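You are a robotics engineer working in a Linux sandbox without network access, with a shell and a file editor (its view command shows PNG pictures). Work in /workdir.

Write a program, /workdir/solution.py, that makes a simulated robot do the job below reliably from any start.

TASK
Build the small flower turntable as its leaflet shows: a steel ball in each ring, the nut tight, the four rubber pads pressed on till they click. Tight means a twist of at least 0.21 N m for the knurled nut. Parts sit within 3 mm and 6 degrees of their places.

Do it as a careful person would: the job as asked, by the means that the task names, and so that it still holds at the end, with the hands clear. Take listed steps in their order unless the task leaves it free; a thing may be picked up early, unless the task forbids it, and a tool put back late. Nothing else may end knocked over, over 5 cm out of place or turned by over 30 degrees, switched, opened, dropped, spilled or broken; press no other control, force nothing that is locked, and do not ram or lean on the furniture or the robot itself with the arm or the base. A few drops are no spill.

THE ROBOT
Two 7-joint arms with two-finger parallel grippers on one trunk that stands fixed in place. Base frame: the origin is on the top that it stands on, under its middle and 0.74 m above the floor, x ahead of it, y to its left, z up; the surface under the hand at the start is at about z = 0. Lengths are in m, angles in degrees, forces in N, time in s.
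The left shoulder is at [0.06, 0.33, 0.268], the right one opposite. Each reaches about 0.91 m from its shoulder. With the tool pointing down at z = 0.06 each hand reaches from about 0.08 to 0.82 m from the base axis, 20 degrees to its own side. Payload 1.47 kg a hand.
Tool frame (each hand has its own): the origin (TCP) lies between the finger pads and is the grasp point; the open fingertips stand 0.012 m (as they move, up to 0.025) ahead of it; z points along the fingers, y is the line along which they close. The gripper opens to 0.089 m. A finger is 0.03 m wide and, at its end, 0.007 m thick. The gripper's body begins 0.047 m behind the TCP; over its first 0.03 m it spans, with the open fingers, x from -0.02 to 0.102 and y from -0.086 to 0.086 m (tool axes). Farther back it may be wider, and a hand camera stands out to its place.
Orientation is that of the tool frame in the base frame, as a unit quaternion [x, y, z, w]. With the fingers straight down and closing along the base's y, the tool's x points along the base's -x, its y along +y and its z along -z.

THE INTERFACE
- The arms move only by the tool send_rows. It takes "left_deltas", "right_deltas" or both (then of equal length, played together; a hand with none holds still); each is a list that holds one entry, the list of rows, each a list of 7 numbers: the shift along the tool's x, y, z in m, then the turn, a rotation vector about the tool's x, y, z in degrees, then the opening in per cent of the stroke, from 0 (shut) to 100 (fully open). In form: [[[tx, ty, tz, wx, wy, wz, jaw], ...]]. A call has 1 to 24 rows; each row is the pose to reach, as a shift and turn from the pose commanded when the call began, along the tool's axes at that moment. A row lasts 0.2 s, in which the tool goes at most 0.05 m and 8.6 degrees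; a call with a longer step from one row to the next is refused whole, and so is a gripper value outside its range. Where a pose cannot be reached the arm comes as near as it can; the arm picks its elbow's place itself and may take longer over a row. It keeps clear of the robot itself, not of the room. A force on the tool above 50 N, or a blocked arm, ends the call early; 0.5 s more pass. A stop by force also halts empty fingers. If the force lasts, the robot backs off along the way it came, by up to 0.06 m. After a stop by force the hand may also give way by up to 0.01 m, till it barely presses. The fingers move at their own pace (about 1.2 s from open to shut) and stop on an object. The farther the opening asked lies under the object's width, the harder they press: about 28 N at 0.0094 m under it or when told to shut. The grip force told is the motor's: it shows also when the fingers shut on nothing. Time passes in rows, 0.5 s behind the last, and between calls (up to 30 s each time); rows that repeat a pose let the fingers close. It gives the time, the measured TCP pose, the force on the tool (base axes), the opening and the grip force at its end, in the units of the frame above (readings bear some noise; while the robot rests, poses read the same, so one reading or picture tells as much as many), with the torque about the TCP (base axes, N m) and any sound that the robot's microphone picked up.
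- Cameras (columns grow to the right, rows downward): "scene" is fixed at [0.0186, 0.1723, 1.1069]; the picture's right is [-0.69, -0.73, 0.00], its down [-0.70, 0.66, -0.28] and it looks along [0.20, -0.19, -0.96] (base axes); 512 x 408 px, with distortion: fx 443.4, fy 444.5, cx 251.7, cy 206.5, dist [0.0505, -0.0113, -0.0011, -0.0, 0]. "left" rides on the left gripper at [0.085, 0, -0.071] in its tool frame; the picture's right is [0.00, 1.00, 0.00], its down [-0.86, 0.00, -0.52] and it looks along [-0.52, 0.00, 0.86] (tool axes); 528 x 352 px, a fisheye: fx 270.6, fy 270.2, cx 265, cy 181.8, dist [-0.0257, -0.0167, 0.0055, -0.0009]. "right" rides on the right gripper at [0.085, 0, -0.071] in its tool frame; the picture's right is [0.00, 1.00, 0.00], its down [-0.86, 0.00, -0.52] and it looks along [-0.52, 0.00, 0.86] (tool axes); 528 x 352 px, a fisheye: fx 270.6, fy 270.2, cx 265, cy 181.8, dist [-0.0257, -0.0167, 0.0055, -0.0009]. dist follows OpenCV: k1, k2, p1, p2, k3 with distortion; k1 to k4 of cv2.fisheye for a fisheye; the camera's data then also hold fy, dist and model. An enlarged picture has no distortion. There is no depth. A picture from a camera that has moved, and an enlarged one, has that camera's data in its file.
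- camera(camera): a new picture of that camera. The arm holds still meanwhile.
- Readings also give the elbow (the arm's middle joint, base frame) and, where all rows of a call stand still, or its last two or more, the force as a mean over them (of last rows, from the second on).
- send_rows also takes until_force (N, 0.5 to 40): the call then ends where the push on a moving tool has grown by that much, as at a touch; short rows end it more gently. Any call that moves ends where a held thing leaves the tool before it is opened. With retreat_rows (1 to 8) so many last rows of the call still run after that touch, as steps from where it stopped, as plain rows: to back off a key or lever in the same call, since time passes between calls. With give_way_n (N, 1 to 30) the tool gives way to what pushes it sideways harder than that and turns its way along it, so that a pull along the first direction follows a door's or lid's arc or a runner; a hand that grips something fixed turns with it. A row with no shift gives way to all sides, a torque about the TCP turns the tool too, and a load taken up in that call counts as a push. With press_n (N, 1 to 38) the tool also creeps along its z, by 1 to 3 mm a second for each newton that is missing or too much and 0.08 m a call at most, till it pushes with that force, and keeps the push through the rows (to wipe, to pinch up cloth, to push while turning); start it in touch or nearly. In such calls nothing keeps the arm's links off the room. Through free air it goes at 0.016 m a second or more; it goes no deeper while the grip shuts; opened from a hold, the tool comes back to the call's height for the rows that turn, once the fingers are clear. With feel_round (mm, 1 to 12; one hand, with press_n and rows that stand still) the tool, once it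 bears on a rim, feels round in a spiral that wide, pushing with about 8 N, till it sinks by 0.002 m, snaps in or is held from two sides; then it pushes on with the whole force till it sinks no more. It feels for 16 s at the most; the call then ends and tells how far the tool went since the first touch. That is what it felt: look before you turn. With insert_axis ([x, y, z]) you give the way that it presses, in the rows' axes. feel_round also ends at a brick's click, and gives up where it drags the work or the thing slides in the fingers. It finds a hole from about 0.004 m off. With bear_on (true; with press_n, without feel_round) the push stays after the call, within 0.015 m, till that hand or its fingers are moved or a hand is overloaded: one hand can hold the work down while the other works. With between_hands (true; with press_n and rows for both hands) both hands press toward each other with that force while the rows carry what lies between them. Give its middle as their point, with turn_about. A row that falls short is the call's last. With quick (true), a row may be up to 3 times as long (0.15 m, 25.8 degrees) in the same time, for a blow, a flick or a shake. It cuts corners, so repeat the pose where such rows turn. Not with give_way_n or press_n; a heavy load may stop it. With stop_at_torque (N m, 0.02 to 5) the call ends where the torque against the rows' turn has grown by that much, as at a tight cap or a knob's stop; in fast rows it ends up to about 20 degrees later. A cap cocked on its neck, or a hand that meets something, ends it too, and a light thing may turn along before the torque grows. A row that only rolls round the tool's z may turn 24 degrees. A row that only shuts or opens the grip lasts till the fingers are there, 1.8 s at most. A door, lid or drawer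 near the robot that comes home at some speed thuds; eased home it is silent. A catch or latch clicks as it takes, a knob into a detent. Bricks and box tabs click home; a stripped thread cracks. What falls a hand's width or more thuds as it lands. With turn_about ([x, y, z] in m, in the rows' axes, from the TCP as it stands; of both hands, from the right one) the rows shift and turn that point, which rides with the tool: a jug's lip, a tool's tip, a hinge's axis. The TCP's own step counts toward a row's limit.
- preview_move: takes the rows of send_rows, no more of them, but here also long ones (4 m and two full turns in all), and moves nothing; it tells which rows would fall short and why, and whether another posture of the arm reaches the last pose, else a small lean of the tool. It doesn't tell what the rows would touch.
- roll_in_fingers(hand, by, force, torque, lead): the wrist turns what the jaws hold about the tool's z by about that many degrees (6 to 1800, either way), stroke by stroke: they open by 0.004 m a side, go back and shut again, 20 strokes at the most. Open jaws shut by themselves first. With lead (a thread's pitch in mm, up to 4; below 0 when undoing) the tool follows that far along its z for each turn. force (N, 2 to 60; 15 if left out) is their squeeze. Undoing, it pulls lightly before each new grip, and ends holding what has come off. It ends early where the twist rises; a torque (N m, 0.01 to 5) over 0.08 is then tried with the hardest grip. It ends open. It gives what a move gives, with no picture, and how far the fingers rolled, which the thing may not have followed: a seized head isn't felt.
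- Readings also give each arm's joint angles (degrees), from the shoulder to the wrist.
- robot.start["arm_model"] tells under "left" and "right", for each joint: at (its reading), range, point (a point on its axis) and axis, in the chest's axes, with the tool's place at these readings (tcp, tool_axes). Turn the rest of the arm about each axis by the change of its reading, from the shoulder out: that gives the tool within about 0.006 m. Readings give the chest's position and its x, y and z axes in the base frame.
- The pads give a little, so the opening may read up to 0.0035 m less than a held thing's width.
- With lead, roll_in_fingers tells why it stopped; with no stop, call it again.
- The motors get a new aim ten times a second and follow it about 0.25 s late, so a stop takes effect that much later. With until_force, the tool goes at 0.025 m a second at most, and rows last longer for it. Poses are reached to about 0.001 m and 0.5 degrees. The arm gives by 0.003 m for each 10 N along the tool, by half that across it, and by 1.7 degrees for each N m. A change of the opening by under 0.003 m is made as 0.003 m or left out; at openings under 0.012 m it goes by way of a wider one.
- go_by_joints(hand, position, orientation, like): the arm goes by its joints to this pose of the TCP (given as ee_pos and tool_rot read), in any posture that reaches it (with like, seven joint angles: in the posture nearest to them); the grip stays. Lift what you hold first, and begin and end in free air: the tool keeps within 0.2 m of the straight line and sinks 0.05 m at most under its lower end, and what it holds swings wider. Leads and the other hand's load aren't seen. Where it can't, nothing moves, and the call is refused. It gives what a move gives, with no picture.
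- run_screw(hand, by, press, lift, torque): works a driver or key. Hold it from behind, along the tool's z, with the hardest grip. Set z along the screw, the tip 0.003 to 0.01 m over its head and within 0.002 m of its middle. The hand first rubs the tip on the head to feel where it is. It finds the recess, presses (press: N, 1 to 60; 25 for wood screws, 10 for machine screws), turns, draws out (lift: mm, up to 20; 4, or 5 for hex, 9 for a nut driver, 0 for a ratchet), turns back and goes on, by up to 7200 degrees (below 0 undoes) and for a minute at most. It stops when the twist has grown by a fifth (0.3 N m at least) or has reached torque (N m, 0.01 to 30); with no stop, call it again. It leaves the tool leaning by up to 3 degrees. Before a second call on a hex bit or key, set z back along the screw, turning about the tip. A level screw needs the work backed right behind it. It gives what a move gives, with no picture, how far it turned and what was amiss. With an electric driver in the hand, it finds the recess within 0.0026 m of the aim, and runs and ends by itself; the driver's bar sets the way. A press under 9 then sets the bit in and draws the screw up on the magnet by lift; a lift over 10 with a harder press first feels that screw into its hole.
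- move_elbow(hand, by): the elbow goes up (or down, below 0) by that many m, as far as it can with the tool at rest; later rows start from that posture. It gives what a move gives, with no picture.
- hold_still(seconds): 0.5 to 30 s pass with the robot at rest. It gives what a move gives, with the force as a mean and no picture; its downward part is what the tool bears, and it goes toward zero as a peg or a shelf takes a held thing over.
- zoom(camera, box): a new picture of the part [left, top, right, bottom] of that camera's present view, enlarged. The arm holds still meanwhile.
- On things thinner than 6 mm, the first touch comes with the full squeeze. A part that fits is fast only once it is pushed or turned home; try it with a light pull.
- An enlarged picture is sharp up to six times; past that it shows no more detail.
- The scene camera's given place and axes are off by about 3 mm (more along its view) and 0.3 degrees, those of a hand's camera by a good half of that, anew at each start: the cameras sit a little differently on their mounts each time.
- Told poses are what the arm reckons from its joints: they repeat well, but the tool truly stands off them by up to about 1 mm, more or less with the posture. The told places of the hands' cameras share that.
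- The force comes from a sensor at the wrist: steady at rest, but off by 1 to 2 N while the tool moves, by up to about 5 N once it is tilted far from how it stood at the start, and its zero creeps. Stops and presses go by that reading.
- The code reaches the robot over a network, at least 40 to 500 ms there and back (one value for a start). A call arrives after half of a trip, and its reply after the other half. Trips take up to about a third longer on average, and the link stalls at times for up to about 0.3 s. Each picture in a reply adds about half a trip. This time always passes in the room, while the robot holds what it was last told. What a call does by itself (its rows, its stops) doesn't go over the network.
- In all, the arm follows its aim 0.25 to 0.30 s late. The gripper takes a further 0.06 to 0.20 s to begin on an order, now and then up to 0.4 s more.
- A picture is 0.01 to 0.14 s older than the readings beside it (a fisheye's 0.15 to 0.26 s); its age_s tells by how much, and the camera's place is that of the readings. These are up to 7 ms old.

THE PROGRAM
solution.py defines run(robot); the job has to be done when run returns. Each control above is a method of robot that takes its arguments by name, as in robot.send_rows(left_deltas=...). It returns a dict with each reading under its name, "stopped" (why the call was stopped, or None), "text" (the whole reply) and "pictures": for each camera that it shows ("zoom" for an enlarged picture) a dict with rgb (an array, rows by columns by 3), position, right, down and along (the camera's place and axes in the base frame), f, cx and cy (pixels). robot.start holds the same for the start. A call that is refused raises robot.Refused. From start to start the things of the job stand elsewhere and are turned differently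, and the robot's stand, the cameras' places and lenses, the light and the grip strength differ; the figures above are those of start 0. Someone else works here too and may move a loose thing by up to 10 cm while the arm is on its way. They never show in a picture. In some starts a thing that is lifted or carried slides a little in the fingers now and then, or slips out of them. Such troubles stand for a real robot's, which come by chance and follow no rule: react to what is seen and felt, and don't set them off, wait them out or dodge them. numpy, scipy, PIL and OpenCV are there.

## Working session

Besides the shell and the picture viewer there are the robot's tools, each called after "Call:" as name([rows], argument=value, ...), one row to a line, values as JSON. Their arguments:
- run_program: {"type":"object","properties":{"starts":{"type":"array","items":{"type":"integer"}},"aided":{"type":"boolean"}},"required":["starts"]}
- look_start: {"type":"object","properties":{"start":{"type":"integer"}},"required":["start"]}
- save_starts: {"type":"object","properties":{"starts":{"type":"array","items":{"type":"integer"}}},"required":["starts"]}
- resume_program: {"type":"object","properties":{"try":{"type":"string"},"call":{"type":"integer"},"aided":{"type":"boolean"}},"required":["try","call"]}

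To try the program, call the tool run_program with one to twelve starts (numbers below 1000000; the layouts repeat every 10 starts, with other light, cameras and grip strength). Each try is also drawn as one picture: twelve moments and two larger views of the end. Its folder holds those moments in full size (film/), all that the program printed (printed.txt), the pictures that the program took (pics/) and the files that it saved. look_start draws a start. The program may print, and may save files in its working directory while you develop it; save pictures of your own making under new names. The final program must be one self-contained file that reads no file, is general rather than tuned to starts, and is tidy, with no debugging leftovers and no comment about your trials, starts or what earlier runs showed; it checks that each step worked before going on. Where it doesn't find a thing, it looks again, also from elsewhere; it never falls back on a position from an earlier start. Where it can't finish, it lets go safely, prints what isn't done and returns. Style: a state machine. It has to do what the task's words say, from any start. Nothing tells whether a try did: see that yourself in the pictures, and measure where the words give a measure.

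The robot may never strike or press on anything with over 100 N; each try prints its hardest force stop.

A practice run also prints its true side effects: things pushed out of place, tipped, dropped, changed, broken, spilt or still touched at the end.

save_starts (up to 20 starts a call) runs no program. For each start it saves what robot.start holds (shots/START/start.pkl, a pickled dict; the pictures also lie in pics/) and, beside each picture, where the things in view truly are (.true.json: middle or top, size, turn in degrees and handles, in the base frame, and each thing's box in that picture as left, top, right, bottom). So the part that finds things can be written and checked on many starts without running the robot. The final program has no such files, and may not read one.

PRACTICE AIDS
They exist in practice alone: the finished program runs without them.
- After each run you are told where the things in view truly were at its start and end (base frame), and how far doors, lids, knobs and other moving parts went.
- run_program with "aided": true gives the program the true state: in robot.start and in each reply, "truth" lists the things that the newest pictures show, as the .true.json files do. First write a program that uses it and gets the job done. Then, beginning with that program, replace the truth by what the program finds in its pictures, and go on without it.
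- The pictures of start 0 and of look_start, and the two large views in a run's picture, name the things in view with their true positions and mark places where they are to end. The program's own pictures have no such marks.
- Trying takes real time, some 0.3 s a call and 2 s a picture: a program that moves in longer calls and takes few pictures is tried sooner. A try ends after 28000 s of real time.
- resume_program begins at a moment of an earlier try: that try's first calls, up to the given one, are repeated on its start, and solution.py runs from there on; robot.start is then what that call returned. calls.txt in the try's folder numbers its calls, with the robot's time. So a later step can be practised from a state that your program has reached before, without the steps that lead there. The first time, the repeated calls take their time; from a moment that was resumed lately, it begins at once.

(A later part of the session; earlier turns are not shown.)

```bash
cd /workdir; cat src/50_arm.py
```

```text
# ---------------------------------------------------------------- one arm

SQUEEZE = 0.0105        # how far under a part's width the fingers are told to go


class Joints:
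    """The arm's own model, to keep clear of joint limits and to keep the elbow off a wall at its side."""
    SWIVEL = -25.0      # the first joint's angle less the third's: with this the elbow leans inwards

    def __init__(self, start, side):
        model = start["arm_model"][side]
        self.rest, self.axes = vec(*model["at"]), unit(vec(*model["axis"]))
        self.points = vec(*model["point"]) + start["chest position"]
        self.tool = Pose(vec(*model["tcp"]) + start["chest position"],
                         Rotation.from_matrix(vec(*model["tool_axes"]).T).as_matrix())
        self.limits = vec(*model["range"]) + np.outer((8, 8, 8, 2, 8, 8, 6), (1, -1))
        self.sense = 1 if side == "right" else -1
        self.elbow_room = 0.45

    def azimuth(self, point):
        return bearing(point - self.points[0])

    def spin(self, pose):
        """The wrist's roll at this pose, from -180 to 180."""
        return wrap(self.azimuth(pose.p) - pose.yaw - 180)

    def chain(self, angles):
        """The tool's pose, a point on each joint's axis, and those axes."""
        moved, points, axes = Pose(ORIGIN), [], []
        for point, axis, angle in zip(self.points, self.axes, angles - self.rest):
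            points.append(moved @ point)
            axes.append(moved.R @ axis)
            R = turn(*axis * angle)
            moved = moved @ Pose(point - R @ point, R)
        return moved @ self.tool, vec(*points), vec(*axes)

    def outreach(self, angles):
        """How far from the robot's middle the elbow's housing stands out to the arm's own side."""
        _, points, axes = self.chain(angles)
        upper_arm, elbow = -self.sense * points[2:4, 1]
        return max(upper_arm + 0.05, elbow + 0.095 * abs(axes[3, 1]) + 0.045 * norm(axes[3, ::2]))

    def solve(self, pose, seed=None, swivel=SWIVEL):
        """The joint angles next to seed, or else with that swivel; None if out of reach."""
        half = self.sense * self.azimuth(pose.p) / 2
        q = vec(half + swivel / 2, 0, half - swivel / 2, 125, 0, 55, self.sense * self.spin(pose)) if seed is None else seed
        for _ in range(40):
            tool, points, axes = self.chain(q)
            error = np.r_[pose.p - tool.p, 0.3 * cv2.Rodrigues(pose.R @ tool.R.T)[0].ravel()]
            if norm(error) < 3e-4:
                within = (q > self.limits[:, 0]).all() and (q < self.limits[:, 1]).all()
                return q if within and abs(q[5]) > 8 and q[3] > 25 else None
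            jacobian = np.c_[np.cross(axes, tool.p - points), 0.3 * axes].T
            if seed is None:
                jacobian[:, [0, 2]] = jacobian[:, [0, 2]].mean(1, keepdims=True)
            step = jacobian.T @ np.linalg.solve(jacobian @ jacobian.T + 1e-4 * np.eye(6), error)
            q = q + np.degrees(step * min(1, 0.3 / abs(step).max()))
        return None

    def allows(self, angles, slack=0.0):
        return angles is not None and self.outreach(angles) < self.elbow_room + slack


def blend(a, b, share):
    return Pose(a.p + (b.p - a.p) * share, turn(*turn_vector(b.R @ a.R.T) * share) @ a.R)


def between(a, b, stride, degrees=7.5):
    """Poses in even steps from a (left out) to b."""
    count = int(max(norm(b.p - a.p) / stride, norm(turn_vector(b.R @ a.R.T)) / degrees)) + 1
    return [blend(a, b, (i + 1) / count) for i in range(count)]


class Arm:
    def __init__(self, robot, side):
        self.robot, self.side = robot, side
        self.joints = Joints(robot.start, side)
        self.other_shoulder = self.joints.points[0] * (1, -1, 1)
        self.lens = Picture(robot.start["pictures"][side])
        self.mount = Pose(ORIGIN)       # how the camera truly sits, relative to its told place
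        self.table = None               # the table's chroma as this camera shows it
        self.opening = STROKE
        self.load = None                # the held part: a Thing, its pose in the tool frame
        self.load_width = 0.0
        self.heard = ""
        self.read(robot.start)

    def read(self, reply, meant=None):
        """Takes in a reply. As the joints stick and slip, the aim is kept as a mean over several moves."""
        self.pose = Pose(vec(*reply[f"{self.side}_ee_pos"]), Rotation.from_quat(reply[f"{self.side}_tool_rot"]).as_matrix())
        self.gap = reply[f"{self.side}_finger_gap"]
        self.angles = vec(*reply[f"{self.side}_joint angles"])
        self.stopped = reply["stopped"] or ""
        self.heard += str(reply.get("heard") or "")
        if meant is None or self.stopped or norm(meant.p - self.pose.p) > 0.002:
            self.aim, self.doubt = self.pose, 1.0
        else:
            self.doubt += 0.05 + (norm(meant.p - self.aim.p) / 0.1) ** 2
            self.doubt /= self.doubt + 1
            self.aim = blend(meant, self.pose, self.doubt)
        if self.load and ("left the tool" in self.stopped or self.gap < self.load_width - 0.006):
            name, self.load = self.load.shape.name, None
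            raise Trouble(f"the {name} slipped out of the fingers")

    def call(self, control, **arguments):
        try:
            return getattr(self.robot, control)(**arguments)
        except self.robot.Refused as refusal:
            raise Trouble(f"{control} was refused: {refusal}") from refusal

    def send(self, poses, **options):
        jaw = float(np.clip(100 * self.opening / STROKE, 0, 100))
        steps = [self.aim.inv() @ pose for pose in poses]
        rows = [[*step.p.tolist(), *turn_vector(step.R).tolist(), jaw] for step in steps]
        self.read(self.call("send_rows", **{f"{self.side}_deltas": [rows]}, **options), poses[-1])

    def follow(self, path):
        for first in range(0, len(path), 24):
            rows = path[first:first + 24]
            self.send(rows)
            if self.stopped or norm(self.pose.p - rows[-1].p) > 0.008:
                raise Trouble(f"the {self.side} arm didn't get through: {self.stopped or 'out of reach'}")

    def move(self, pose, stride=0.02):
        self.follow(between(self.aim, pose, stride))

    def settle(self, pose):
        """Goes to a pose near by and takes out what is left of the error."""
        for _ in range(3):
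            if norm(self.aim.p - pose.p) < 0.00025 and norm(turn_vector(pose.R @ self.aim.R.T)) < 0.3:
                return
            self.move(pose, 0.015)

    def lower(self, z, force=3.0):
        """Sinks towards the height z; tells whether the hand met something."""
        stride = max(0.002, (self.pose.p[2] - z) / 20)
        self.send(between(self.aim, self.aim.at_height(z), stride), until_force=force)
        return bool(self.stopped)

    def rise(self, by):
        self.send(between(self.aim, self.aim.shifted(UP * by), 0.012))

    def set_fingers(self, opening):
        self.opening = opening
        self.send([self.aim])

    def close_on(self, shape, width):
        self.set_fingers(width - SQUEEZE)
        if not -0.004 < self.gap - width < 0.0015:
            raise Trouble(f"the fingers didn't close on the {shape.name}")

    def jump(self, pose, swivel=Joints.SWIVEL):
        """Goes by joints; for free air only."""
        angles = self.joints.solve(pose, swivel=swivel)
        if angles is None:
            raise Trouble(f"the {self.side} arm has no posture for a pose")
        self.read(self.call("go_by_joints", hand=self.side, position=pose.p.tolist(),
                            orientation=Rotation.from_matrix(pose.R).as_quat().tolist(), like=angles.tolist()))
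        if self.stopped:
            raise Trouble(f"the {self.side} arm didn't get through: {self.stopped}")

    @property
    def swivel(self):
        return self.angles[0] - self.angles[2]

    def tuck(self, z):
        """Draws the hand in from the side without turning it, rises to z and swings the elbow in."""
        def outreach(pose):
            ends = self.joints.solve(pose, swivel=self.swivel), self.joints.solve(pose)
            if any(end is None for end in ends):
                return np.inf
            return max(self.joints.elbow_room, *map(self.joints.outreach, np.linspace(*ends, 8)))

        x, y, height = self.pose.p
        if abs(y) > 0.45:
            for ahead, aside in ((x, min(abs(y), 0.5)), (max(x, 0.28), 0.4)):
                self.move(Pose(vec(ahead, aside * np.sign(y), max(height, 0.3)), self.pose.R), 0.03)
        raised = self.pose.at_height(max(z, self.pose.p[2]))
        pose = min((raised.shifted(vec(0, self.joints.sense * y, 0)) for y in np.arange(0, 0.2, 0.02)), key=outreach)
        if self.joints.allows(self.angles, -0.02) or outreach(pose) == np.inf:
            return self.move(raised, 0.04)
        self.jump(pose, self.swivel)
        self.jump(pose)

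    def travel(self, goal, terrain):
        """Goes to a pose in free air, over whatever lies between; what is held takes the lowest way."""
        if not self.load and abs(self.swivel - Joints.SWIVEL) > 20:
            with suppress(Trouble):
                self.jump(self.pose)
        bulk = np.concatenate(hand_points(round(max(self.gap, self.opening), 3)))
        if self.load:
            bulk = np.r_[bulk, self.load.shape.points(self.load.pose), self.load.pose @ self.load.shape.face]
        slack = max(0.012, self.joints.outreach(self.angles) + 0.002 - self.joints.elbow_room)
        leeway = min(0.003, *(terrain.room.leeway(end @ bulk, self.other_shoulder) - 0.004 for end in (self.pose, goal)))
        ways = []
        for bow, lean_pace in itertools.product((0, 0.04, -0.04, 0.08, -0.08), (1, 4, 0.25)):
            track = self.ground_track(goal, bow, lean_pace)
            peak = max(pose.p[2] for pose in self.lifted(track, bulk, terrain, 0)) if self.load else 0
            ways.append((peak + 0.1 * abs(bow) + 0.002 * (lean_pace != 1), track))
        for extra, (_, track) in itertools.product((0, 0.06, 0.14), sorted(ways, key=lambda way: way[0])):
            path = self.lifted(track, bulk, terrain, extra)
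            angles = self.angles
            if all(self.joints.allows(angles := self.joints.solve(pose, angles), slack)
                   and terrain.room.leeway(pose @ bulk, self.other_shoulder) > leeway for pose in path[1::2] + path[-1:]):
                return self.follow(self.paced(path))
        raise Trouble(f"the {self.side} arm finds no way")

    def ground_track(self, goal, bow, lean_pace):
        """Poses up to the goal, on a line that bows out to one side, the wrist rolling within its range."""
        ends = (self.pose, goal)
        aside = bow * unit(np.cross(UP, goal.p - self.pose.p))
        spins = [self.joints.spin(end) for end in ends]
        if abs(self.angles[6]) > 120 and spins[0] * self.joints.sense * self.angles[6] < 0:
            spins[0] -= 360 * np.sign(spins[0])
        leans = [turn_vector(turn(z=-end.yaw) @ end.R @ FINGERS_DOWN) for end in ends]
        count = int(max((norm(goal.p - self.pose.p) + 2 * abs(bow)) / 0.01, abs(spins[1] - spins[0]) / 4, norm(leans[1] - leans[0]) / 2)) + 2
        track = []
        for s in np.linspace(0, 1, count):
            def mix(a, b, share=s):
                return a + (b - a) * share
            p = mix(self.pose.p, goal.p) + aside * np.sin(np.pi * s ** 1.5)
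            share = s ** lean_pace if lean_pace >= 1 else 1 - (1 - s) ** (1 / lean_pace)
            yaw = self.joints.azimuth(p) - 180 - mix(*spins)
            track.append(Pose(p, turn(z=yaw) @ turn(*mix(*leans, share)) @ FINGERS_DOWN))
        return track

    def lifted(self, track, bulk, terrain, extra):
        """The track raised over the terrain, with an upright stretch at each end."""
        headroom, least = (0.012, 0.03) if self.load else (0.025, 0.085)
        needed = vec(*[pose.p[2] - min(terrain.clearance(pose @ bulk, 0.01) - headroom, (pose @ bulk)[:, 2].min() - least)
                       for pose in track]) + extra
        along = np.cumsum([0] + [norm((b.p - a.p)[:2]) + 0.002 for a, b in zip(track, track[1:])])
        needed[[0, -1]] = np.maximum(needed[[0, -1]], (track[0].p[2], track[-1].p[2]))
        heights = (needed - 0.8 * (abs(along[:, None] - along) - 0.015).clip(0)).max(1)
        heights = np.minimum(np.maximum.accumulate(heights), np.maximum.accumulate(heights[::-1])[::-1])
        raised = [pose.at_height(z) for pose, z in zip(track, heights)]
        return [track[0]] + between(track[0], raised[0], 0.01) + raised + between(raised[-1], track[-1], 0.01)

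    def paced(self, path):
        """Thins a dense path out to rows that are short near its ends and longer between them."""
        stride = 0.028 if self.load else 0.045
        rows = [path[0]]
        for pose, following in zip(path[1:], path[2:]):
            limit = min(stride, 0.012 + 0.4 * min(norm(pose.p - path[0].p), norm(pose.p - path[-1].p)))
            if norm(following.p - rows[-1].p) > limit or norm(turn_vector(following.R @ rows[-1].R.T)) > 7.4:
                rows += between(rows[-1], pose, stride)
        return rows[1:] + between(rows[-1], path[-1], stride)

    def picture(self, data):
        hides = [(self.pose, low - 0.001, high + 0.001) for low, high in finger_boxes(self.gap)]
        hides.append((self.pose, vec(-0.04, -0.08, -0.16), vec(0.022, 0.08, -0.047)))
        return Picture(data, self.mount, hides, self.table)

    def overview(self):
        return self.picture(self.call("camera", camera=self.side)["pictures"][self.side])

    def look(self, point, radius):
        """An enlarged picture of what lies within radius of the point."""
        pixels = self.lens.project(point + ring_points(radius, count=16), self.pose @ CAMERA)
        low, high = pixels.min(0).clip(0, self.lens.size), pixels.max(0).clip(0, self.lens.size)
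        half = int(np.clip((high - low).max() / 2, 44, 150))
        u, v = ((low + high) / 2).clip(half, self.lens.size - half).astype(int).tolist()
        return self.picture(self.call("zoom", camera=self.side, box=[u - half, v - half, u + half, v + half])["pictures"]["zoom"])
```

```bash
cd /workdir; sed -n 1,420p src/60_job.py
```

```text
# ---------------------------------------------------------------- telling parts in pictures

FLAT = vec(0.01, 0.01, 0.0002, 0, 0, 10)
GOOD_FIT = 0.55
GOOD_FIT_FROM_AFAR = {BALL: 0.5, PAD: 0.74}
BALL_GLINT = 0.28


def leaning(pose):
    return 3 < pose.tilt < 45


def lying(pose):
    return 45 <= pose.tilt < 135


def variants(shape, pose, span=360, step=3.0):
    """The pose turned on the spot through span degrees, or till the shape looks the same again."""
    period, axis, step = (180, UP, 11.0) if lying(pose) else (shape.period, pose.R[:, 2], step)
    span, middle = min(span, period), shape.middle(pose)
    turns = [turn(*axis * angle) for angle in np.arange(-span / 2, span / 2 + 0.1, step)]
    return [Pose(middle + R @ (pose.p - middle), R @ pose.R) for R in turns]


def resting_ways(shape, place, yaws=(0,)):
    """The poses in which the shape may have come to rest at the place: upright, or fallen over towards the yaws."""
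    return [Pose(place)] + [shape.resting(place, turn(z=yaw) @ turn(y=90)) for yaw in yaws if shape in (BUSH, PAD)]


def locate(shape, pose, picture, reach, span=360, freedom=LEVEL):
    """Finds the shape within reach of pose."""
    cell = 0.002 if shape.radius > 0.02 else 0.0007
    best = Fit(pose, 0.0)
    for rough in match(shape, variants(shape, pose, span), [picture], reach, cell, 3) + [best]:
        found = fit(shape, rough.pose, [picture], freedom, max(0.002, 1.5 * cell))
        if found.score > best.score and (shape is not BALL or glint(picture, found.pose) > BALL_GLINT):
            best = found
        if best.score > 0.7:
            break
    return best


def identify(shape, pose, picture, reach):
    """Locates a loose thing, which may lean or have fallen over; a pad may have either end up or ahead."""
    def better(found, other, lead):
        return other if other.score > found.score + lead else found

    def either_end(found):
        flipped = Pose(2 * shape.middle(found.pose) - found.pose.p, found.pose.R @ turn(y=180))
        return better(found, fit(shape, flipped, [picture], window=0.001), 0.02) if shape is PAD else found

    found = either_end(locate(shape, pose, picture, reach, 24))
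    if shape in (BUSH, PAD) and found.score < 0.85:
        place = vec(*shape.middle(pose)[:2], shape.foot(pose))
        for way in resting_ways(shape, place, (0, 45, 90, 135)):
            found = better(found, either_end(locate(shape, way, picture, reach, 44)), 0.03)
    if shape is not BALL and found.score < 0.8:
        found = better(found, fit(shape, found.pose, [picture], ANY_WAY, min(0.008, shape.radius / 4)), 0.15)
    if found.pose.tilt < 3:
        found.pose.R = turn(z=found.pose.yaw)
    if not (leaning(pose) or leaning(found.pose)):
        found.pose.p[2] += shape.foot(pose) - shape.foot(found.pose)
    return found


def glint(picture, pose):
    """How far small bright spots stand out within the outline of a ball at this pose: a polished ball mirrors the lamps."""
    middle = BALL.middle(pose)
    steps = 0.0005 * np.arange(-20, 21)
    grid = np.stack(np.meshgrid(steps, steps, 0.0), -1)[:, :, 0]
    pixels = picture.project(middle + grid @ swing(UP, unit(picture.camera.p - middle)).T)
    light = np.log(picture.sample(pixels, 0.0003 * picture.pixels_per_metre(middle)).mean(-1) + 8)
    spots = cv2.morphologyEx(light, cv2.MORPH_TOPHAT, cv2.getStructuringElement(cv2.MORPH_ELLIPSE, (13, 13)))
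    return np.quantile(spots[norm(grid) < 0.005], 0.97)


def held_at(shape, expected, picture):
    """The pose of a part that hangs upright in the fingers; it may have slid down in them."""
    found = fit(shape, expected, [picture], vec(0.002, 0.002, 0.0003, 0.5, 0.5, 2))
    if found.score < 0.75:
        for slide in (0.002, 0.004, 0.006, 0.008):
            other = fit(shape, expected.shifted(-UP * slide), [picture], vec(0.0005, 0.0005, 0.002, 0.5, 0.5, 2))
            found = other if other.score > max(found.score + 0.1, 0.6) else found
    if found.score < 0.4 or norm((found.pose.p - expected.p)[:2]) > 0.003:
        raise Trouble(f"the {shape.name} has shifted in the fingers")
    return found.pose


def sits_at(shape, pose, picture, doubt=False):
    """Whether the part is seen at this pose. In doubt, a ball may be perched on a rim; the nut may be high on its thread."""
    if shape is BALL:
        return glint(picture, pose) > BALL_GLINT and not (doubt and norm(locate(BALL, pose, picture, 0.014).pose.p - pose.p) > 0.005)
    for lift in np.arange(0, 0.013 if shape is NUT else 0.001, 0.003):
        found = fit(shape, pose.shifted(UP * lift), [picture], vec(0.001, 0.001, 0.0005, 0, 0, 2), 0.0015)
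        if found.score > 0.5 and norm(found.pose.p - pose.p - UP * lift) < 0.003:
            return True
    return False


# ---------------------------------------------------------------- the job

@dataclass(eq=False)
class Thing:
    shape: Shape
    pose: Pose
    holder: "Thing" = None                          # the block, for a ball in one of its pockets
    tried: list = field(default_factory=list)       # tool axes of the grips tried on it so far


@dataclass
class Handling:
    count: int
    width: float        # between the fingers
    play: float         # how much wider the fingers open round it
    tip: float          # the fingertips' height over its foot
    rim: float          # its foot's height where it meets the spindle, bush, ring or peg
    seat: float         # its foot's height when it is home


PARTS = {
    BUSH: Handling(1, 0.018, 0.014, 0.012, SPINDLE_TOP, BASE_TOP),
    CAGE: Handling(1, 0.034, 0.008, 0.0064, 0.049, BASE_TOP),
    BALL: Handling(8, 0.016, 0.012, 0.0036, 0.029, BASE_TOP),
    DISC: Handling(1, 0.036, 0.016, 0.002, 0.049, 0.036),
    WASHER: Handling(1, 0.028, 0.012, 0.001, SPINDLE_TOP, 0.049),
    NUT: Handling(1, 0.030, 0.012, 0.001, SPINDLE_TOP, 0.057),
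    PAD: Handling(4, 0.024, 0.012, 0.008, PEG_TOP, DISC_TOP),
}


@dataclass
class Sliding:
    holds: np.ndarray   # where the fingertips may take the thing
    width: float        # between the fingers there
    play: float
    needs: list         # the points of it that the hands have to get at
    space: float        # how far these should be from posts and walls
    limit: float        # how far it may be slid in all


SLIDING = {
    BASE: Sliding(vec((0, 0, 0.051)), 0.008, 0.036, [ORIGIN], 0.14, 0.12),
    CAGE: Sliding(RINGS + UP * 0.003, 0.024, 0.010, [ORIGIN], 0.11, 0.12),
    DISC: Sliding(PEGS + UP * 0.014, 0.008, 0.020, [ORIGIN], 0.11, 0.12),
    TRAY: Sliding(vec((0, -0.07, 0.004), (0, 0.07, 0.004)), 0.080, 0.009, POCKETS, 0.05, 0.04),
}
PIN_TIP = Shape("pin", "plain", 0.004, 0.0, solids=[([(0.004, -0.005), (0.004, -0.0011), (0.0029, 0)], ORIGIN)])
THREAD_START = 0.064
THREAD_PITCH_MM = 1.25
TIGHTENING_TORQUE = 0.3
HOVER = 0.06
TIPPED_BACK = tool_axes(0, -56)
MOST_TRIES = 10
MOST_STEPS = 120


def tilt_tipped_back(shape, held_axes):
    """The tilt that is left to a held part when the hand tips back as far as it can. A bush stands on either end."""
    tilt = Pose(ORIGIN, TIPPED_BACK @ held_axes).tilt
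    return min(tilt, 180 - tilt) if shape is BUSH else tilt


class State(Enum):
    SURVEY = auto()
    CALIBRATE = auto()
    INSPECT = auto()
    SEARCH = auto()
    APPROACH = auto()
    PICK = auto()
    SLIDE = auto()
    MOUNT = auto()
    TIGHTEN = auto()
    PRESS = auto()
    SET_DOWN = auto()
    RECOVER = auto()
    FINISHED = auto()


class Job:
    def __init__(self, robot):
        self.arms = [Arm(robot, "right"), Arm(robot, "left")]
        self.arm = None                             # the one at work; the other is parked
        self.room = Room()
        self.base = None
        self.levels = {}                            # the table's height there, as each arm reckons it
        self.turns = {CAGE: 0.0, DISC: 0.0}
        self.loose = []
        self.mounted = {shape: set() for shape in PARTS}
        self.nut_tight = False
        self.clicked = set()                        # the pegs whose pads are pressed home
        self.kind = BUSH                            # the kind of part being worked on
        self.part, self.grip = None, None
        self.last_seen = {}                         # by shape: where one that has gone missing was last
        self.slid = dict.fromkeys(SLIDING, 0.0)
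        self.best = 0                               # the most parts that have been on so far
        self.tries, self.steps = 0, 0               # mishaps and states gone through since then

    # ---- what is known

    @property
    def centre(self):
        return self.base.pose.p

    def seat(self, shape, index=0):
        offset = ORIGIN
        if shape is BALL:
            offset = turn(z=self.turns[CAGE]) @ RINGS[index]
        if shape is PAD:
            offset = turn(z=self.turns[DISC]) @ PEGS[index]
        return Pose(self.centre + offset + UP * PARTS[shape].seat, turn(z=self.turns.get(shape, 0)))

    def top(self):
        """The shape by which the turntable is known from above, and its pose."""
        return (DISC_FACE, self.seat(DISC)) if self.mounted[DISC] else (BASE, self.base.pose)

    def stack(self):
        return [Thing(shape, self.seat(shape, index)) for shape in PARTS for index in self.mounted[shape]]

    def terrain(self, without=None):
        things = [self.base] + self.stack() * (without is not self.base) + self.loose
        return Terrain([thing for thing in things if not without or without not in (thing, thing.holder)], self.room)

    def relocate(self, thing, pose):
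        change = pose @ thing.pose.inv()
        for other in self.loose + [self.base]:
            if thing in (other, other.holder):
                other.pose = change @ other.pose

    def forget(self, thing):
        self.loose = [other for other in self.loose if thing not in (other, other.holder)]

    def add(self, shape, pose):
        thing = Thing(shape, pose)
        self.loose.append(thing)
        if shape is TRAY and len(self.mounted[BALL]) < len(RINGS):
            self.loose += [Thing(BALL, pose @ Pose(pocket), thing) for pocket in POCKETS]

    def space(self, thing, shift=ORIGIN):
        """By how much the thing has more room for the arms than it needs."""
        how = SLIDING[thing.shape]
        return self.room.leeway(thing.pose.at_height(0.22) @ how.needs + shift, *(arm.other_shoulder for arm in self.arms)) - how.space

    def may_slide(self, thing):
        return thing.shape in SLIDING and self.space(thing) < 0 and self.slid[thing.shape] < SLIDING[thing.shape].limit - 0.01

    def undone(self):
        left = [f"{shape.name} ({how.count - len(self.mounted[shape])} to go)"
                for shape, how in PARTS.items() if len(self.mounted[shape]) < how.count]
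        return left + ["tightening the nut"] * (not self.nut_tight) + ["pressing the pads home"] * (len(self.clicked) < len(PEGS))

    # ---- getting about

    def withdraw(self, arm):
        """Takes the hand up into the free air before the robot, where it may go by joints."""
        if arm.pose.p[2] < 0.32:
            point = vec(0.33, -0.22 * arm.joints.sense, 0.40)
            spin = np.clip(arm.joints.spin(arm.pose), -160, 160)
            try:
                arm.travel(Pose(point, tool_axes(arm.joints.azimuth(point) - 180 - spin)), self.terrain())
            except Trouble:
                arm.rise(0.34 - arm.pose.p[2])

    def park(self, arm):
        self.withdraw(arm)
        arm.jump(Pose(vec(0.30, -0.33 * arm.joints.sense, 0.52), tool_axes(-90 * arm.joints.sense)))

    def take(self, arm):
        if self.arm not in (None, arm):
            self.park(self.arm)
        self.arm = arm

    def go(self, pose):
        self.arm.travel(pose, self.terrain())

    def cheapest(self, options, opening, terrain, give=0.0, also=HOVER):
        """Of options (price, arm, pose, ...), the cheapest that has room and is in reach, also so much higher."""
        def rolling(arm, pose):
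            spin = arm.joints.spin(pose)
            return 2 * ramp(abs(spin), 140, 170) + abs(spin - arm.joints.spin(arm.pose)) / 200

        queue = sorted((price + rolling(arm, pose), False, index) for index, (price, arm, pose, *_) in enumerate(options))
        while queue and queue[0][0] < np.inf:
            price, whole, index = heapq.heappop(queue)
            arm, pose = options[index][1:3]
            if not whole:
                heapq.heappush(queue, (price + terrain.crowding(pose, opening, arm.other_shoulder, give), True, index))
            elif all(arm.joints.allows(arm.joints.solve(pose.shifted(UP * z))) for z in (0, also)):
                return options[index][1:]
        raise Trouble("there is no room or reach for the hand")

    def detour(self, arm, point):
        """A price for using this arm at this point."""
        return 3 * (arm is not self.arm) + 60 * max(0.0, arm.joints.sense * point[1] - 0.06)

    def hover(self, point, arms, lean=0.0, anchor=ORIGIN, also=0.0):
        """Brings the anchor, a point in the tool frame, to the point, with any of the arms and any yaw."""
        turned = [tool_axes(yaw, lean) for yaw in range(0, 360, 15)]
        options = [(self.detour(arm, point), arm, Pose(point - R @ anchor, R)) for arm in arms for R in turned]
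        arm, pose = self.cheapest(options, STROKE, self.terrain(), also=also)
        self.take(arm)
        self.go(pose)

    # ---- looking for things

    def overlook(self, spot):
        """Brings a camera high over the spot, or as near to that as there is room."""
        options = []
        for arm, x, y in itertools.product(self.arms, np.arange(0.2, 0.51, 0.03), np.arange(-0.15, 0.4, 0.03)):
            eye, R = vec(x, -y * arm.joints.sense, 0.44), tool_axes(-90 * arm.joints.sense, -12)
            aside = (eye - spot)[:2] - (0, 0.03 * arm.joints.sense)
            options.append((100 * norm(aside) + 3 * (arm is not self.arm), arm, Pose(eye - R @ CAMERA.p, R)))
        arm, pose = self.cheapest(options, STROKE, self.terrain(), also=0.0)
        self.take(arm)
        self.withdraw(arm)
        arm.jump(pose)
        if arm.opening < STROKE:
            arm.set_fingers(STROKE)

    def sweep(self, shape, near, levels):
        """Looks for the shape from above, first round near and then all over the table."""
        grid = [vec(x, y, 0) for x in (0.08, 0.3, 0.52) for y in np.linspace(*self.room.walls, 11)[1::2]]
        for spot in [vec(*near[:2], 0)] + sorted(grid, key=lambda spot: norm(spot - near)):
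            with suppress(Trouble):
                self.overlook(spot + polar(0.05 * bool(self.tries > 1), 40 * self.tries))
                if pose := self.pick_out(shape, spot, levels):
                    return pose
        self.tries += 2
        raise Trouble(f"the {shape.name} is nowhere to be seen")

    def pick_out(self, shape, spot, levels):
        """The pose of one more thing of this shape that rests near the spot on one of the levels, if there is one."""
        picture = self.arm.look(spot, 0.15 + shape.radius)
        terrain = self.terrain()
        small = shape.radius < 0.02
        taken = [(thing.shape.middle(thing.pose), thing.shape.radius) for thing in self.loose + self.stack()]
        taken = [entry for entry in taken if entry[1] < 0.02] + [(self.centre + UP * SPINDLE_TOP, 0.008)]

        def is_free(middle, level):
            sight = unit(middle - picture.camera.p)
            return (all(norm(np.cross(sight, other - middle)) > radius + 0.002 for other, radius in taken)
                    and abs(terrain.under(middle) - level) < 0.005 and self.room.leeway(middle[None]) > 0)

        cell = 0.0007 if shape is BALL else 0.0012 if small else 0.003
        guesses = [(guess, level) for level in levels for way in resting_ways(shape, spot + UP * level)
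                   for guess in match(shape, variants(shape, way, step=5.0), [picture], 0.15, cell, 25 if small else 2)]
        for guess, level in sorted(guesses, key=lambda entry: -entry[0].score):
            middle = shape.middle(guess.pose)
            if guess.score > 0.2 and (not small or is_free(middle, level)):
                found = identify(shape, guess.pose, self.arm.look(middle, shape.radius + 0.02), 0.006)
                if found.score > GOOD_FIT_FROM_AFAR.get(shape, 0.62):
                    return found.pose
                taken.append((middle, 0.002))
        return None

    def find_turntable(self):
        shape, pose = self.top()
        self.centre[:2] = self.sweep(shape, self.centre, [pose.p[2]]).p[:2]
        raise Trouble("the turntable has been moved")

    def look_at(self, thing):
        """Corrects a thing's place by a close picture, or forgets the thing if it has gone."""
        shape, pose = self.top() if thing is self.base else (thing.shape, thing.pose)
        picture = self.arm.look(shape.middle(pose), shape.radius + 0.018)
        found = identify(shape, pose, picture, 0.014)
        if found.score < (0.45 if thing is self.base else GOOD_FIT):
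            if thing is self.base:
                self.find_turntable()
            print(f"The {shape.name} isn't where it was; looking for it.")
            self.forget(thing)
            self.last_seen[shape] = pose.p
            self.tries += 1
            return False
        self.relocate(thing, Pose(thing.pose.p + found.pose.p - pose.p) if thing is self.base else found.pose)
        for ball in [other for other in self.loose if other.holder is thing]:
            if picture.sees(BALL.points(ball.pose)).all() and not sits_at(BALL, ball.pose, picture):
                self.loose.remove(ball)
        return True

    def line_up(self, thing, grip):
        """Goes over a grip and looks at the thing. Returns the corrected grip, or None if much has changed."""
        before = thing.pose
        thing.tried.append(grip.R)
        self.go(grip.shifted(UP * HOVER))
        if not self.look_at(thing.holder or thing) or thing not in self.loose + [self.base]:
            return None
        change = thing.pose @ before.inv()
        if norm(change @ grip.p - grip.p) > 0.008 or norm(turn_vector(change.R)) > 6:
            thing.tried.pop()
            return None
        return change @ grip

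    # ---- states

    def survey(self):
        """Looks over the table from high up and maps the parts and the room."""
        self.take(None)
        for arm in sorted(self.arms, key=lambda arm: arm.joints.outreach(arm.angles), reverse=self.tries % 2):
            arm.set_fingers(STROKE)
            arm.tuck(0.42)
            self.park(arm)
        pictures = []
        for arm in self.arms:
            own = []
            for y, lean in ((0.0, -12), (0.17, -10), (0.32, -8)):
                R = tool_axes(-90 * arm.joints.sense, lean)
                arm.jump(Pose(vec(0.32 + 0.02 * (self.tries % 3), -y * arm.joints.sense, 0.44) - R @ CAMERA.p, R))
                own.append(arm.overview())
            arm.table = table_chroma(own)
            for picture in own:
                picture.table = arm.table
            pictures += own
            self.park(arm)

        def candidates(shape, z=0.0, cell=0.003, count=1):
            poses = variants(shape, Pose(vec(0.33, 0, z)), step=5.0)
            return [found.pose for found in match(shape, poses, pictures, (0.29, 0.58), cell, count) if found.score > 0.2]

        turntable = candidates(DISC_FACE, PARTS[DISC].seat) if self.mounted[DISC] else candidates(BASE)
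        if not turntable:
            raise Trouble("the base isn't in sight")
```

```bash
cd /workdir; sed -n 421,810p src/60_job.py
```

```text
        self.base, self.loose = Thing(BASE, Pose(vec(*turntable[0].p[:2], 0))), []
        for shape in (CAGE, DISC, TRAY):
            for pose in candidates(shape) if not self.mounted.get(shape) else ():
                self.add(shape, pose)
        self.room = map_room(pictures, self.loose + [self.base])
        for arm, wall in zip(self.arms, self.room.walls):
            arm.joints.elbow_room = max(0.45, abs(wall) - 0.035)
        for shape in (NUT, BUSH, PAD, WASHER):
            terrain = self.terrain()
            clear = [pose for pose in candidates(shape, 0.0, 0.0015, 40) if terrain.under(pose.p, 0.012) < 0.005]
            for pose in clear[:PARTS[shape].count - len(self.mounted[shape])]:
                self.add(shape, pose)
        return State.CALIBRATE

    def calibrate(self):
        """Finds how a hand's camera truly sits: feels the base's height, then sees it from three sides."""
        if self.may_slide(self.base):
            self.part = self.base
            return State.SLIDE
        arm = next((arm for arm in self.arms[::-1] if arm not in self.levels), None)
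        if arm is None:
            return State.INSPECT

        def sight(radius):
            arm.call("hold_still", seconds=0.5)
            picture = arm.look(self.centre + UP * BASE_TOP, radius)
            found = locate(BASE, self.base.pose, picture, 0.02, freedom=ANY_WAY)
            if found.score < GOOD_FIT:
                self.find_turntable()
            return picture, found.pose.p

        self.hover(self.centre + UP * 0.17, [arm], also=-0.13)
        first, self.centre[:] = sight(0.11)
        feel = Pose(vec(*self.centre[:2], BASE_TOP + fingertip(0.04)), tool_axes(arm.pose.yaw))
        arm.opening = 0.04
        arm.move(feel.shifted(UP * 0.06))
        if not arm.lower(feel.p[2] - 0.005) or abs(arm.pose.p[2] - feel.p[2]) > 0.004:
            raise Trouble("the base's top wasn't felt at its height")
        level = self.centre[2] = arm.pose.p[2] - fingertip(arm.gap) - BASE_TOP
        arm.rise(0.07)
        arm.set_fingers(STROKE)
        pictures, terrain = [first], self.terrain()
        for spin in (-115, 0, 115):
            pose = Pose(self.centre + UP * 0.115, tool_axes(arm.joints.azimuth(self.centre) - 180 - spin))
            if terrain.crowding(pose, STROKE, arm.other_shoulder) < 4:
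                arm.jump(pose)
                pictures.append(sight(0.09)[0])
        found = fit(BASE, self.base.pose, pictures, vec(0.01, 0.01, 0, 0.3, 0.3, 0), 0.005,
                    mount_freedom=vec(0.002, 0.002, 0.003, 0.2, 0.2, 0.2))
        if found.score < 0.7:
            raise Trouble("the pictures of the base don't agree")
        arm.mount, self.levels[arm] = arm.mount @ found.mount, level
        return State.CALIBRATE

    def inspect(self):
        """Looks at the turntable from above and takes from the picture where it is and what is on it."""
        self.hover(self.centre + UP * 0.16, [self.arm] if self.arm else self.arms)
        self.centre[2] = self.levels[self.arm]
        picture = self.arm.look(self.centre + UP * 0.035, 0.105)
        covered = bool(self.mounted[DISC])
        found = locate(*self.top(), picture, 0.012, freedom=FLAT)
        if found.score < 0.45:
            if covered and self.kind is DISC:
                self.mounted[DISC].clear()
                raise Trouble("the disc isn't in its place")
            self.find_turntable()
        self.centre[:2] = found.pose.p[:2]
        if covered:
            self.turns[DISC] = found.pose.yaw
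        elif self.kind in (CAGE, BALL, DISC):
            self.turns[CAGE] = locate(CAGE, self.seat(CAGE), picture, 0.004, freedom=FLAT).pose.yaw
        expected = len(self.mounted[self.kind])
        for shape in {self.kind, BALL if self.kind is DISC and not covered else self.kind}:
            self.mounted[shape] = {index for index in range(PARTS[shape].count)
                                   if sits_at(shape, self.seat(shape, index), picture, doubt=bool(self.tries))}
        if len(self.mounted[self.kind]) < expected:
            raise Trouble(f"a {self.kind.name} isn't in its place")
        progress = sum(map(len, self.mounted.values()))
        if progress > self.best:
            self.best, self.tries, self.steps = progress, 0, 0
        if self.mounted[NUT] and not self.nut_tight:
            return State.TIGHTEN
        self.clicked &= self.mounted[PAD]
        if self.mounted[PAD] - self.clicked:
            return State.PRESS
        due = [shape for shape, how in PARTS.items() if len(self.mounted[shape]) < how.count]
        if not due:
            return State.FINISHED
        self.kind = due[0]
        return State.APPROACH

    def search(self):
        """Looks for a part that isn't where it was, or has fallen."""
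        shape = self.kind
        if shape is BALL and not any(thing.shape is TRAY for thing in self.loose):
            shape = TRAY
        levels = [0.0]
        if shape.radius < 0.02:
            levels += [DISC_TOP] if self.mounted[DISC] else [DISC.height, BASE_TOP] + [BASE_TOP + CAGE.height] * (shape is BALL)
        self.add(shape, self.sweep(shape, self.last_seen.pop(shape, self.centre), levels))
        return State.APPROACH

    def approach(self):
        """Chooses the next part and a grip for it, and looks at it from right above that grip."""
        known = [thing for thing in self.loose if thing.shape is self.kind]
        missing = len(known) + len(self.mounted[self.kind]) < PARTS[self.kind].count
        if not known or missing and self.kind in self.last_seen:
            return State.SEARCH
        part = min(known, key=lambda thing: (len(thing.tried), thing.holder is not None, self.room.leeway(thing.pose.p[None])))
        self.part = part.holder or part
        may_slide = self.may_slide(self.part)
        try:
            arm, grip = self.plan_grip(part)
        except Trouble:
            if may_slide:
                return State.SLIDE
            raise
        if may_slide and len(part.tried) > 1:
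            return State.SLIDE
        if arm is not self.arm:
            self.take(arm)
            return State.INSPECT
        arm.opening = PARTS[self.kind].width + PARTS[self.kind].play
        self.part, self.grip = part, self.line_up(part, grip)
        return State.PICK if self.grip else State.APPROACH

    def plan_grip(self, part):
        """The best grip is a plain one from above; where room is short it may lean, be off centre or be high.

        For a part that has fallen over, the best grip is one in which the wrist can stand it up.
        """
        shape, how, pose = part.shape, PARTS[part.shape], part.pose
        foot, tip = shape.foot(pose), 0.001 if lying(pose) else how.tip
        highest = shape.height * (0.45 if shape is BALL else 0.62)
        yaws, leans, offsets, lifts = range(0, 360, 10), (0, 6, 12, 18, 24), (0, -0.005, 0.005, -0.01, 0.01), (0, 0.003, 0.006)
        if lying(pose):
            yaws = bearing(pose.R[:, 2]) + np.arange(0, 360, 90 if shape is PAD else 180)
        elif shape.radius > 0.02:
            yaws, leans, offsets, lifts = pose.yaw + np.arange(0, 360, 180 if shape is DISC else 15), (0,), (0,), (0,)
        options = []
        for yaw, lean, offset in itertools.product(yaws, leans, offsets):
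            R = tool_axes(yaw, lean)
            along = offset + (-0.003 if lying(pose) else min(lean / 1500, 0.01))
            uncovered = tip + (0.015 - along) * np.tan(np.radians(lean))
            grip = Pose(shape.middle(pose) - R @ vec(along, 0, fingertip(how.width)), R)
            grip.p[2] += foot + tip - lowest_finger(grip, how.width)
            if leaning(pose):
                R = swing(UP, pose.R[:, 2]) @ R
                grip = Pose(pose @ (UP * tip) - R @ vec(offset, 0, fingertip(how.width)), R)
            price = (lean if pose.tilt < 45 else tilt_tipped_back(shape, R.T @ pose.R)) / 2 + 1500 * abs(offset)
            price += sum(3 for earlier in part.tried if norm(turn_vector(R @ earlier.T)) < 25)
            options += [(price + 2500 * lift + self.detour(arm, grip.p), arm, grip.shifted(UP * lift))
                        for arm in self.arms for lift in lifts
                        if abs(along) < 0.0125 and (not (offset or lift) or uncovered + lift < highest)]
        return self.cheapest(options, how.width + how.play, self.terrain(part), 0.001)

    def pick(self):
        """Grips the part and lifts it. Where the ground round it is even, the fingers first feel its height."""
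        arm, part, grip = self.arm, self.part, self.grip
        shape, how = part.shape, PARTS[part.shape]
        heights = shape.points(part.pose)[:, 2]
        ends = grip @ finger_ends(arm.opening)
        terrain = self.terrain(None if shape is CAGE else part)
        drops = [terrain.clearance(ends + polar(0.002, angle)) for angle in range(0, 360, 90)]
        arm.settle(grip.shifted(UP * (heights.max() + 0.004 - ends[:, 2].min())))
        error = ORIGIN
        if leaning(part.pose) or np.ptp(drops) > 0.0005 or ends[:, 2].min() - drops[0] < heights.min() - 0.002:
            down = not arm.lower(grip.p[2]) or arm.pose.p[2] < grip.p[2] + 0.002
        else:
            down = arm.lower(grip.p[2] - drops[0] - 0.004)
            error = UP * (lowest_finger(arm.pose, arm.gap) - ends[:, 2].min() + drops[0])
        if not down or norm(error) > 0.003:
            raise Trouble(f"the fingers didn't get down beside the {shape.name}")
        arm.move(grip.shifted(error))
        arm.close_on(shape, how.width)
        held = arm.pose.inv() @ part.pose.shifted(error)
        if shape is BALL:
            held = Pose(BALL.middle(held) + UP * BALL.radius, FINGERS_DOWN)
        held.p[1] = 0.0
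        self.forget(part)
        arm.load, arm.load_width = Thing(shape, held), how.width
        arm.rise(0.016)
        plain = grip.tilt > 178 and norm(held.p - UP * (fingertip(how.width) + how.tip)) < 0.002
        return State.SET_DOWN if part.pose.tilt > 3 or (shape is NUT and not plain) else State.MOUNT

    def slide(self):
        """Slides a large thing that stands too near a post or a wall out to where the hands can get at it."""
        thing, how = self.part, SLIDING[self.part.shape]
        outline = thing.pose @ thing.shape.edges(UP)[0]
        others = self.terrain(thing)
        outline = outline[others.under(outline, 0.008) == 0]
        shifts = [polar(length, angle) for angle in range(0, 360, 15)
                  for length in np.arange(0.01, how.limit - self.slid[thing.shape] + 0.001, 0.01)]
        free = [shift for shift in shifts if not any(others.under(outline + shift * share, 0.008).any() for share in np.arange(1, 0, -0.15))]
        shift = max(free + [ORIGIN], key=lambda shift: min(self.space(thing, shift), 0.01) - 0.2 * norm(shift))
        options = []
        for hold, yaw, lean in itertools.product(thing.pose @ how.holds, range(0, 360, 15), (0, 8)):
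            grip = Pose(hold.copy(), tool_axes(thing.pose.yaw + yaw, lean))
            grip.p += grip.R @ vec(0, 0, -fingertip(how.width))
            grip.p[2] += hold[2] - lowest_finger(grip, how.width)
            ahead = unit(shift) @ (hold - thing.pose.p)
            options += [(lean / 2 - 100 * ahead + self.detour(arm, hold), arm, grip) for arm in self.arms]
        self.slid[thing.shape] += 0.003
        arm, grip = self.cheapest(options, how.width + how.play, self.terrain(), 0.001)
        self.take(arm)
        arm.opening = how.width + how.play
        grip = self.line_up(thing, grip)
        if grip:
            arm.settle(grip.shifted(UP * 0.025))
            if arm.lower(grip.p[2]) and arm.pose.p[2] > grip.p[2] + 0.003:
                raise Trouble(f"the fingers didn't get down beside the {thing.shape.name}")
            arm.close_on(thing.shape, how.width)
            arm.send(between(arm.aim, arm.aim.shifted(shift + UP * 0.001), 0.006), until_force=25)
            shift = (arm.pose.p - grip.p) * (1, 1, 0)
            self.slid[thing.shape] += norm(shift)
            self.relocate(thing, thing.pose.shifted(shift))
            arm.set_fingers(how.width + how.play)
            arm.rise(0.05)
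        return State.CALIBRATE if thing is self.base else State.APPROACH

    def mount(self):
        """Carries the part over its place, lines the two up by a close picture and lowers it home."""
        arm, load = self.arm, self.arm.load
        shape, how = load.shape, PARTS[load.shape]
        options = [(0.0, arm, Pose(self.seat(shape, index).p, turn(z=angle)) @ load.pose.inv(), index)
                   for index in set(range(how.count)) - self.mounted[shape]
                   for angle in self.turns[CAGE] + np.arange(0, 360, 45 if shape is DISC else 15)]
        _, home, index = self.cheapest(options, how.width + 0.008, self.terrain(), 0.008)
        seat = self.seat(shape, index)

        def with_foot_at(height):
            return home.shifted(UP * (height - how.seat))

        wide_bore = shape in (CAGE, DISC)
        over = with_foot_at(SPINDLE_TOP + 0.01 if wide_bore else how.rim + (0.013 if shape is BALL else 0.03))
        self.go(over)
        arm.settle(over)
        if wide_bore and arm.lower(with_foot_at(how.rim + 0.003).p[2]):
            if arm.pose.p[2] > with_foot_at(how.rim + 0.012).p[2]:
                raise Trouble(f"the {shape.name} doesn't go over the spindle")
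            arm.rise(0.003)
        tip = seat.p + UP * ((SPINDLE_TOP if wide_bore else how.rim) - how.seat)
        expected = arm.pose @ load.pose
        picture = arm.look((tip + shape.middle(expected)) / 2, 0.04 if shape is BALL else 0.03)
        if shape is not BALL:
            load.pose = arm.pose.inv() @ held_at(shape, expected, picture)
        mark, mark_pose = (CAGE, self.seat(CAGE)) if shape is BALL else (PIN_TIP, Pose(tip))
        found = fit(mark, mark_pose, [picture], vec(0.001, 0.001, 0, 0, 0, 2 * (shape is BALL)), 0.002)
        if found.score < 0.4:
            raise Trouble(f"the {mark.name} isn't under the {shape.name}")
        home = home.shifted((found.pose @ mark_pose.inv() @ seat).p - (home @ load.pose).p)
        arm.settle(with_foot_at(how.rim + 0.003))
        self.insert(with_foot_at(THREAD_START) if shape is NUT else home)
        if wide_bore:
            self.turns[shape] = (arm.pose @ load.pose).yaw
        self.mounted[shape].add(index)
        arm.load = None
        if shape is NUT:
            return State.TIGHTEN
        arm.set_fingers(how.width + 0.008)
        arm.rise(0.04)
        return State.INSPECT

    def insert(self, home):
        arm = self.arm
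        reached = home.p[2] + {BALL: 0.009, PAD: 0.004}.get(arm.load.shape, 0.0025)
        arm.lower(home.p[2] - 0.003, 4.0)
        for spiral in (2, 3, 5):
            if arm.pose.p[2] > reached:
                arm.send([arm.aim] * 2, press_n=8, feel_round=spiral)
        if arm.pose.p[2] > reached:
            raise Trouble(f"the {arm.load.shape.name} doesn't go home")

    def press(self):
        """Presses a pad that sits on its peg home with the shut fingertips."""
        arm, index = self.arm, min(self.mounted[PAD] - self.clicked)
        top = self.seat(PAD, index).p + UP * PAD.height
        arm.opening = 0.0
        self.hover(top + UP * 0.015, [arm], anchor=UP * fingertip(0.0))
        if not arm.lower(top[2] + fingertip(0.0) - 0.004):
            raise Trouble("the pad wasn't felt on its peg")
        arm.heard = ""
        for force in (22.0, 34.0):
            if "snap" not in arm.heard:
                arm.lower(arm.pose.p[2] - 0.018, force)
        if "snap" not in arm.heard and arm.pose.p[2] - fingertip(arm.gap) > top[2] + 0.0006:
            raise Trouble("the pad doesn't click")
        self.clicked.add(index)
        arm.rise(0.03)
        arm.opening = 0.04
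        return State.INSPECT

    def tighten(self):
        """Rolls the nut down till the twist is reached; if it was let go, it is first felt for and taken again."""
        arm, how = self.arm, PARTS[NUT]
        if arm.opening > how.width:
            arm.opening = 0.016
            tips = UP * fingertip(arm.opening)
            self.hover(self.centre + UP * (SPINDLE_TOP + NUT.height + 0.008), [arm], anchor=tips)
            if not arm.lower(self.centre[2] + SPINDLE_TOP + tips[2] - 0.003):
                raise Trouble("the nut wasn't felt on the spindle")
            grip = arm.pose.shifted(UP * (fingertip(how.width) + how.tip - NUT.height) - tips)
            arm.rise(0.003)
            arm.set_fingers(how.width + how.play)
            arm.move(grip, 0.005)
        arm.opening = how.width + how.play
        for _ in range(4):
            arm.read(arm.call("roll_in_fingers", hand=arm.side, by=1080, force=15,
                              torque=TIGHTENING_TORQUE, lead=THREAD_PITCH_MM))
            if arm.stopped:
                break
        down = arm.pose.p[2] - fingertip(how.width) - how.tip < self.seat(NUT).p[2] + 0.004
        self.nut_tight = down and "torque asked for" in arm.stopped
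        if not self.nut_tight:
            raise Trouble("the nut didn't get tight")
        arm.rise(0.04)
        return State.INSPECT

    def set_down(self):
        """Puts the held part on a free spot of the table, as upright as the grip allows, to be taken afresh."""
        arm, load = self.arm, self.arm.load
        shape, how = load.shape, PARTS[load.shape]
        tool, tilt = swing(load.pose.R[:, 2], UP), 0.0
        if Pose(ORIGIN, tool).tilt < 135:
            tool, tilt = TIPPED_BACK, tilt_tipped_back(shape, load.pose.R)
        if tilt > 30 and lying(arm.pose @ load.pose):
            tool = arm.pose.R
        terrain = self.terrain()
        spots = vec(*itertools.product(np.arange(0.18, 0.56, 0.02), np.arange(-0.42, 0.43, 0.02), (0.0,)))
        free = [spot for spot in spots if terrain.under(spot + ring_points(shape.radius + 0.004), 0.008).max() == 0
                and terrain.under(spot, 0.024) == 0]
        free.sort(key=lambda spot: norm(spot - arm.pose.p) + (tilt > 30 and terrain.under(spot, 0.11) > 0.024))
        options = [(rank / 30, arm, shape.resting(spot, turn(z=angle) @ tool @ load.pose.R) @ load.pose.inv(), spot)
                   for rank, spot in enumerate(free[:120:3]) for angle in range(0, 360, 20)]
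        _, pose, spot = self.cheapest(options, how.width + how.play, terrain, 0.004)
        self.go(pose.shifted(UP * 0.02))
        arm.lower(pose.p[2] - 0.008)
        arm.load = None
        self.add(shape, Pose(spot, turn(z=(pose @ load.pose).yaw)))
        arm.set_fingers(how.width + how.play)
        arm.rise(0.05)
        return State.INSPECT

    def recover(self):
        """Gets the hand clear after a mishap and has another look."""
        self.tries += 1
        arm = self.arm
        if arm and arm.load:
            arm.rise(max(0.01, SPINDLE_TOP + 0.015 - arm.load.shape.foot(arm.pose @ arm.load.pose)))
            return State.SET_DOWN
        if arm and arm.pose.p[2] < 0.2:
            self.last_seen[self.kind] = arm.pose.p
        if arm and arm.pose.p[2] < 0.13:
            arm.set_fingers(max(arm.opening, arm.gap + 0.008))
            arm.rise(0.14 - arm.pose.p[2])
        if self.tries > MOST_TRIES:
            return State.FINISHED
        return State.SURVEY if self.base is None or self.tries % 3 == 0 else State.CALIBRATE

    def leave(self):
        """Puts down what is still held and takes the hands away."""
        arm = self.arm
        if arm and arm.load:
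            arm.load = None
            arm.lower(0.0)
            arm.set_fingers(arm.gap + 0.012)
            arm.rise(0.1)
        self.take(None)

    def run(self):
        state = State.SURVEY
        while state is not State.FINISHED and self.steps < MOST_STEPS:
            self.steps += 1
            try:
                state = getattr(self, state.name.lower())()
            except Trouble as trouble:
                print(f"{state.name}: {trouble}.")
                state = State.RECOVER
        try:
            self.leave()
        except Trouble as trouble:
            print(f"While leaving: {trouble}.")
        print("Not done: " + ", ".join(self.undone()) + "." if self.undone() else "The turntable is built.")


def run(robot):
    Job(robot).run()
```

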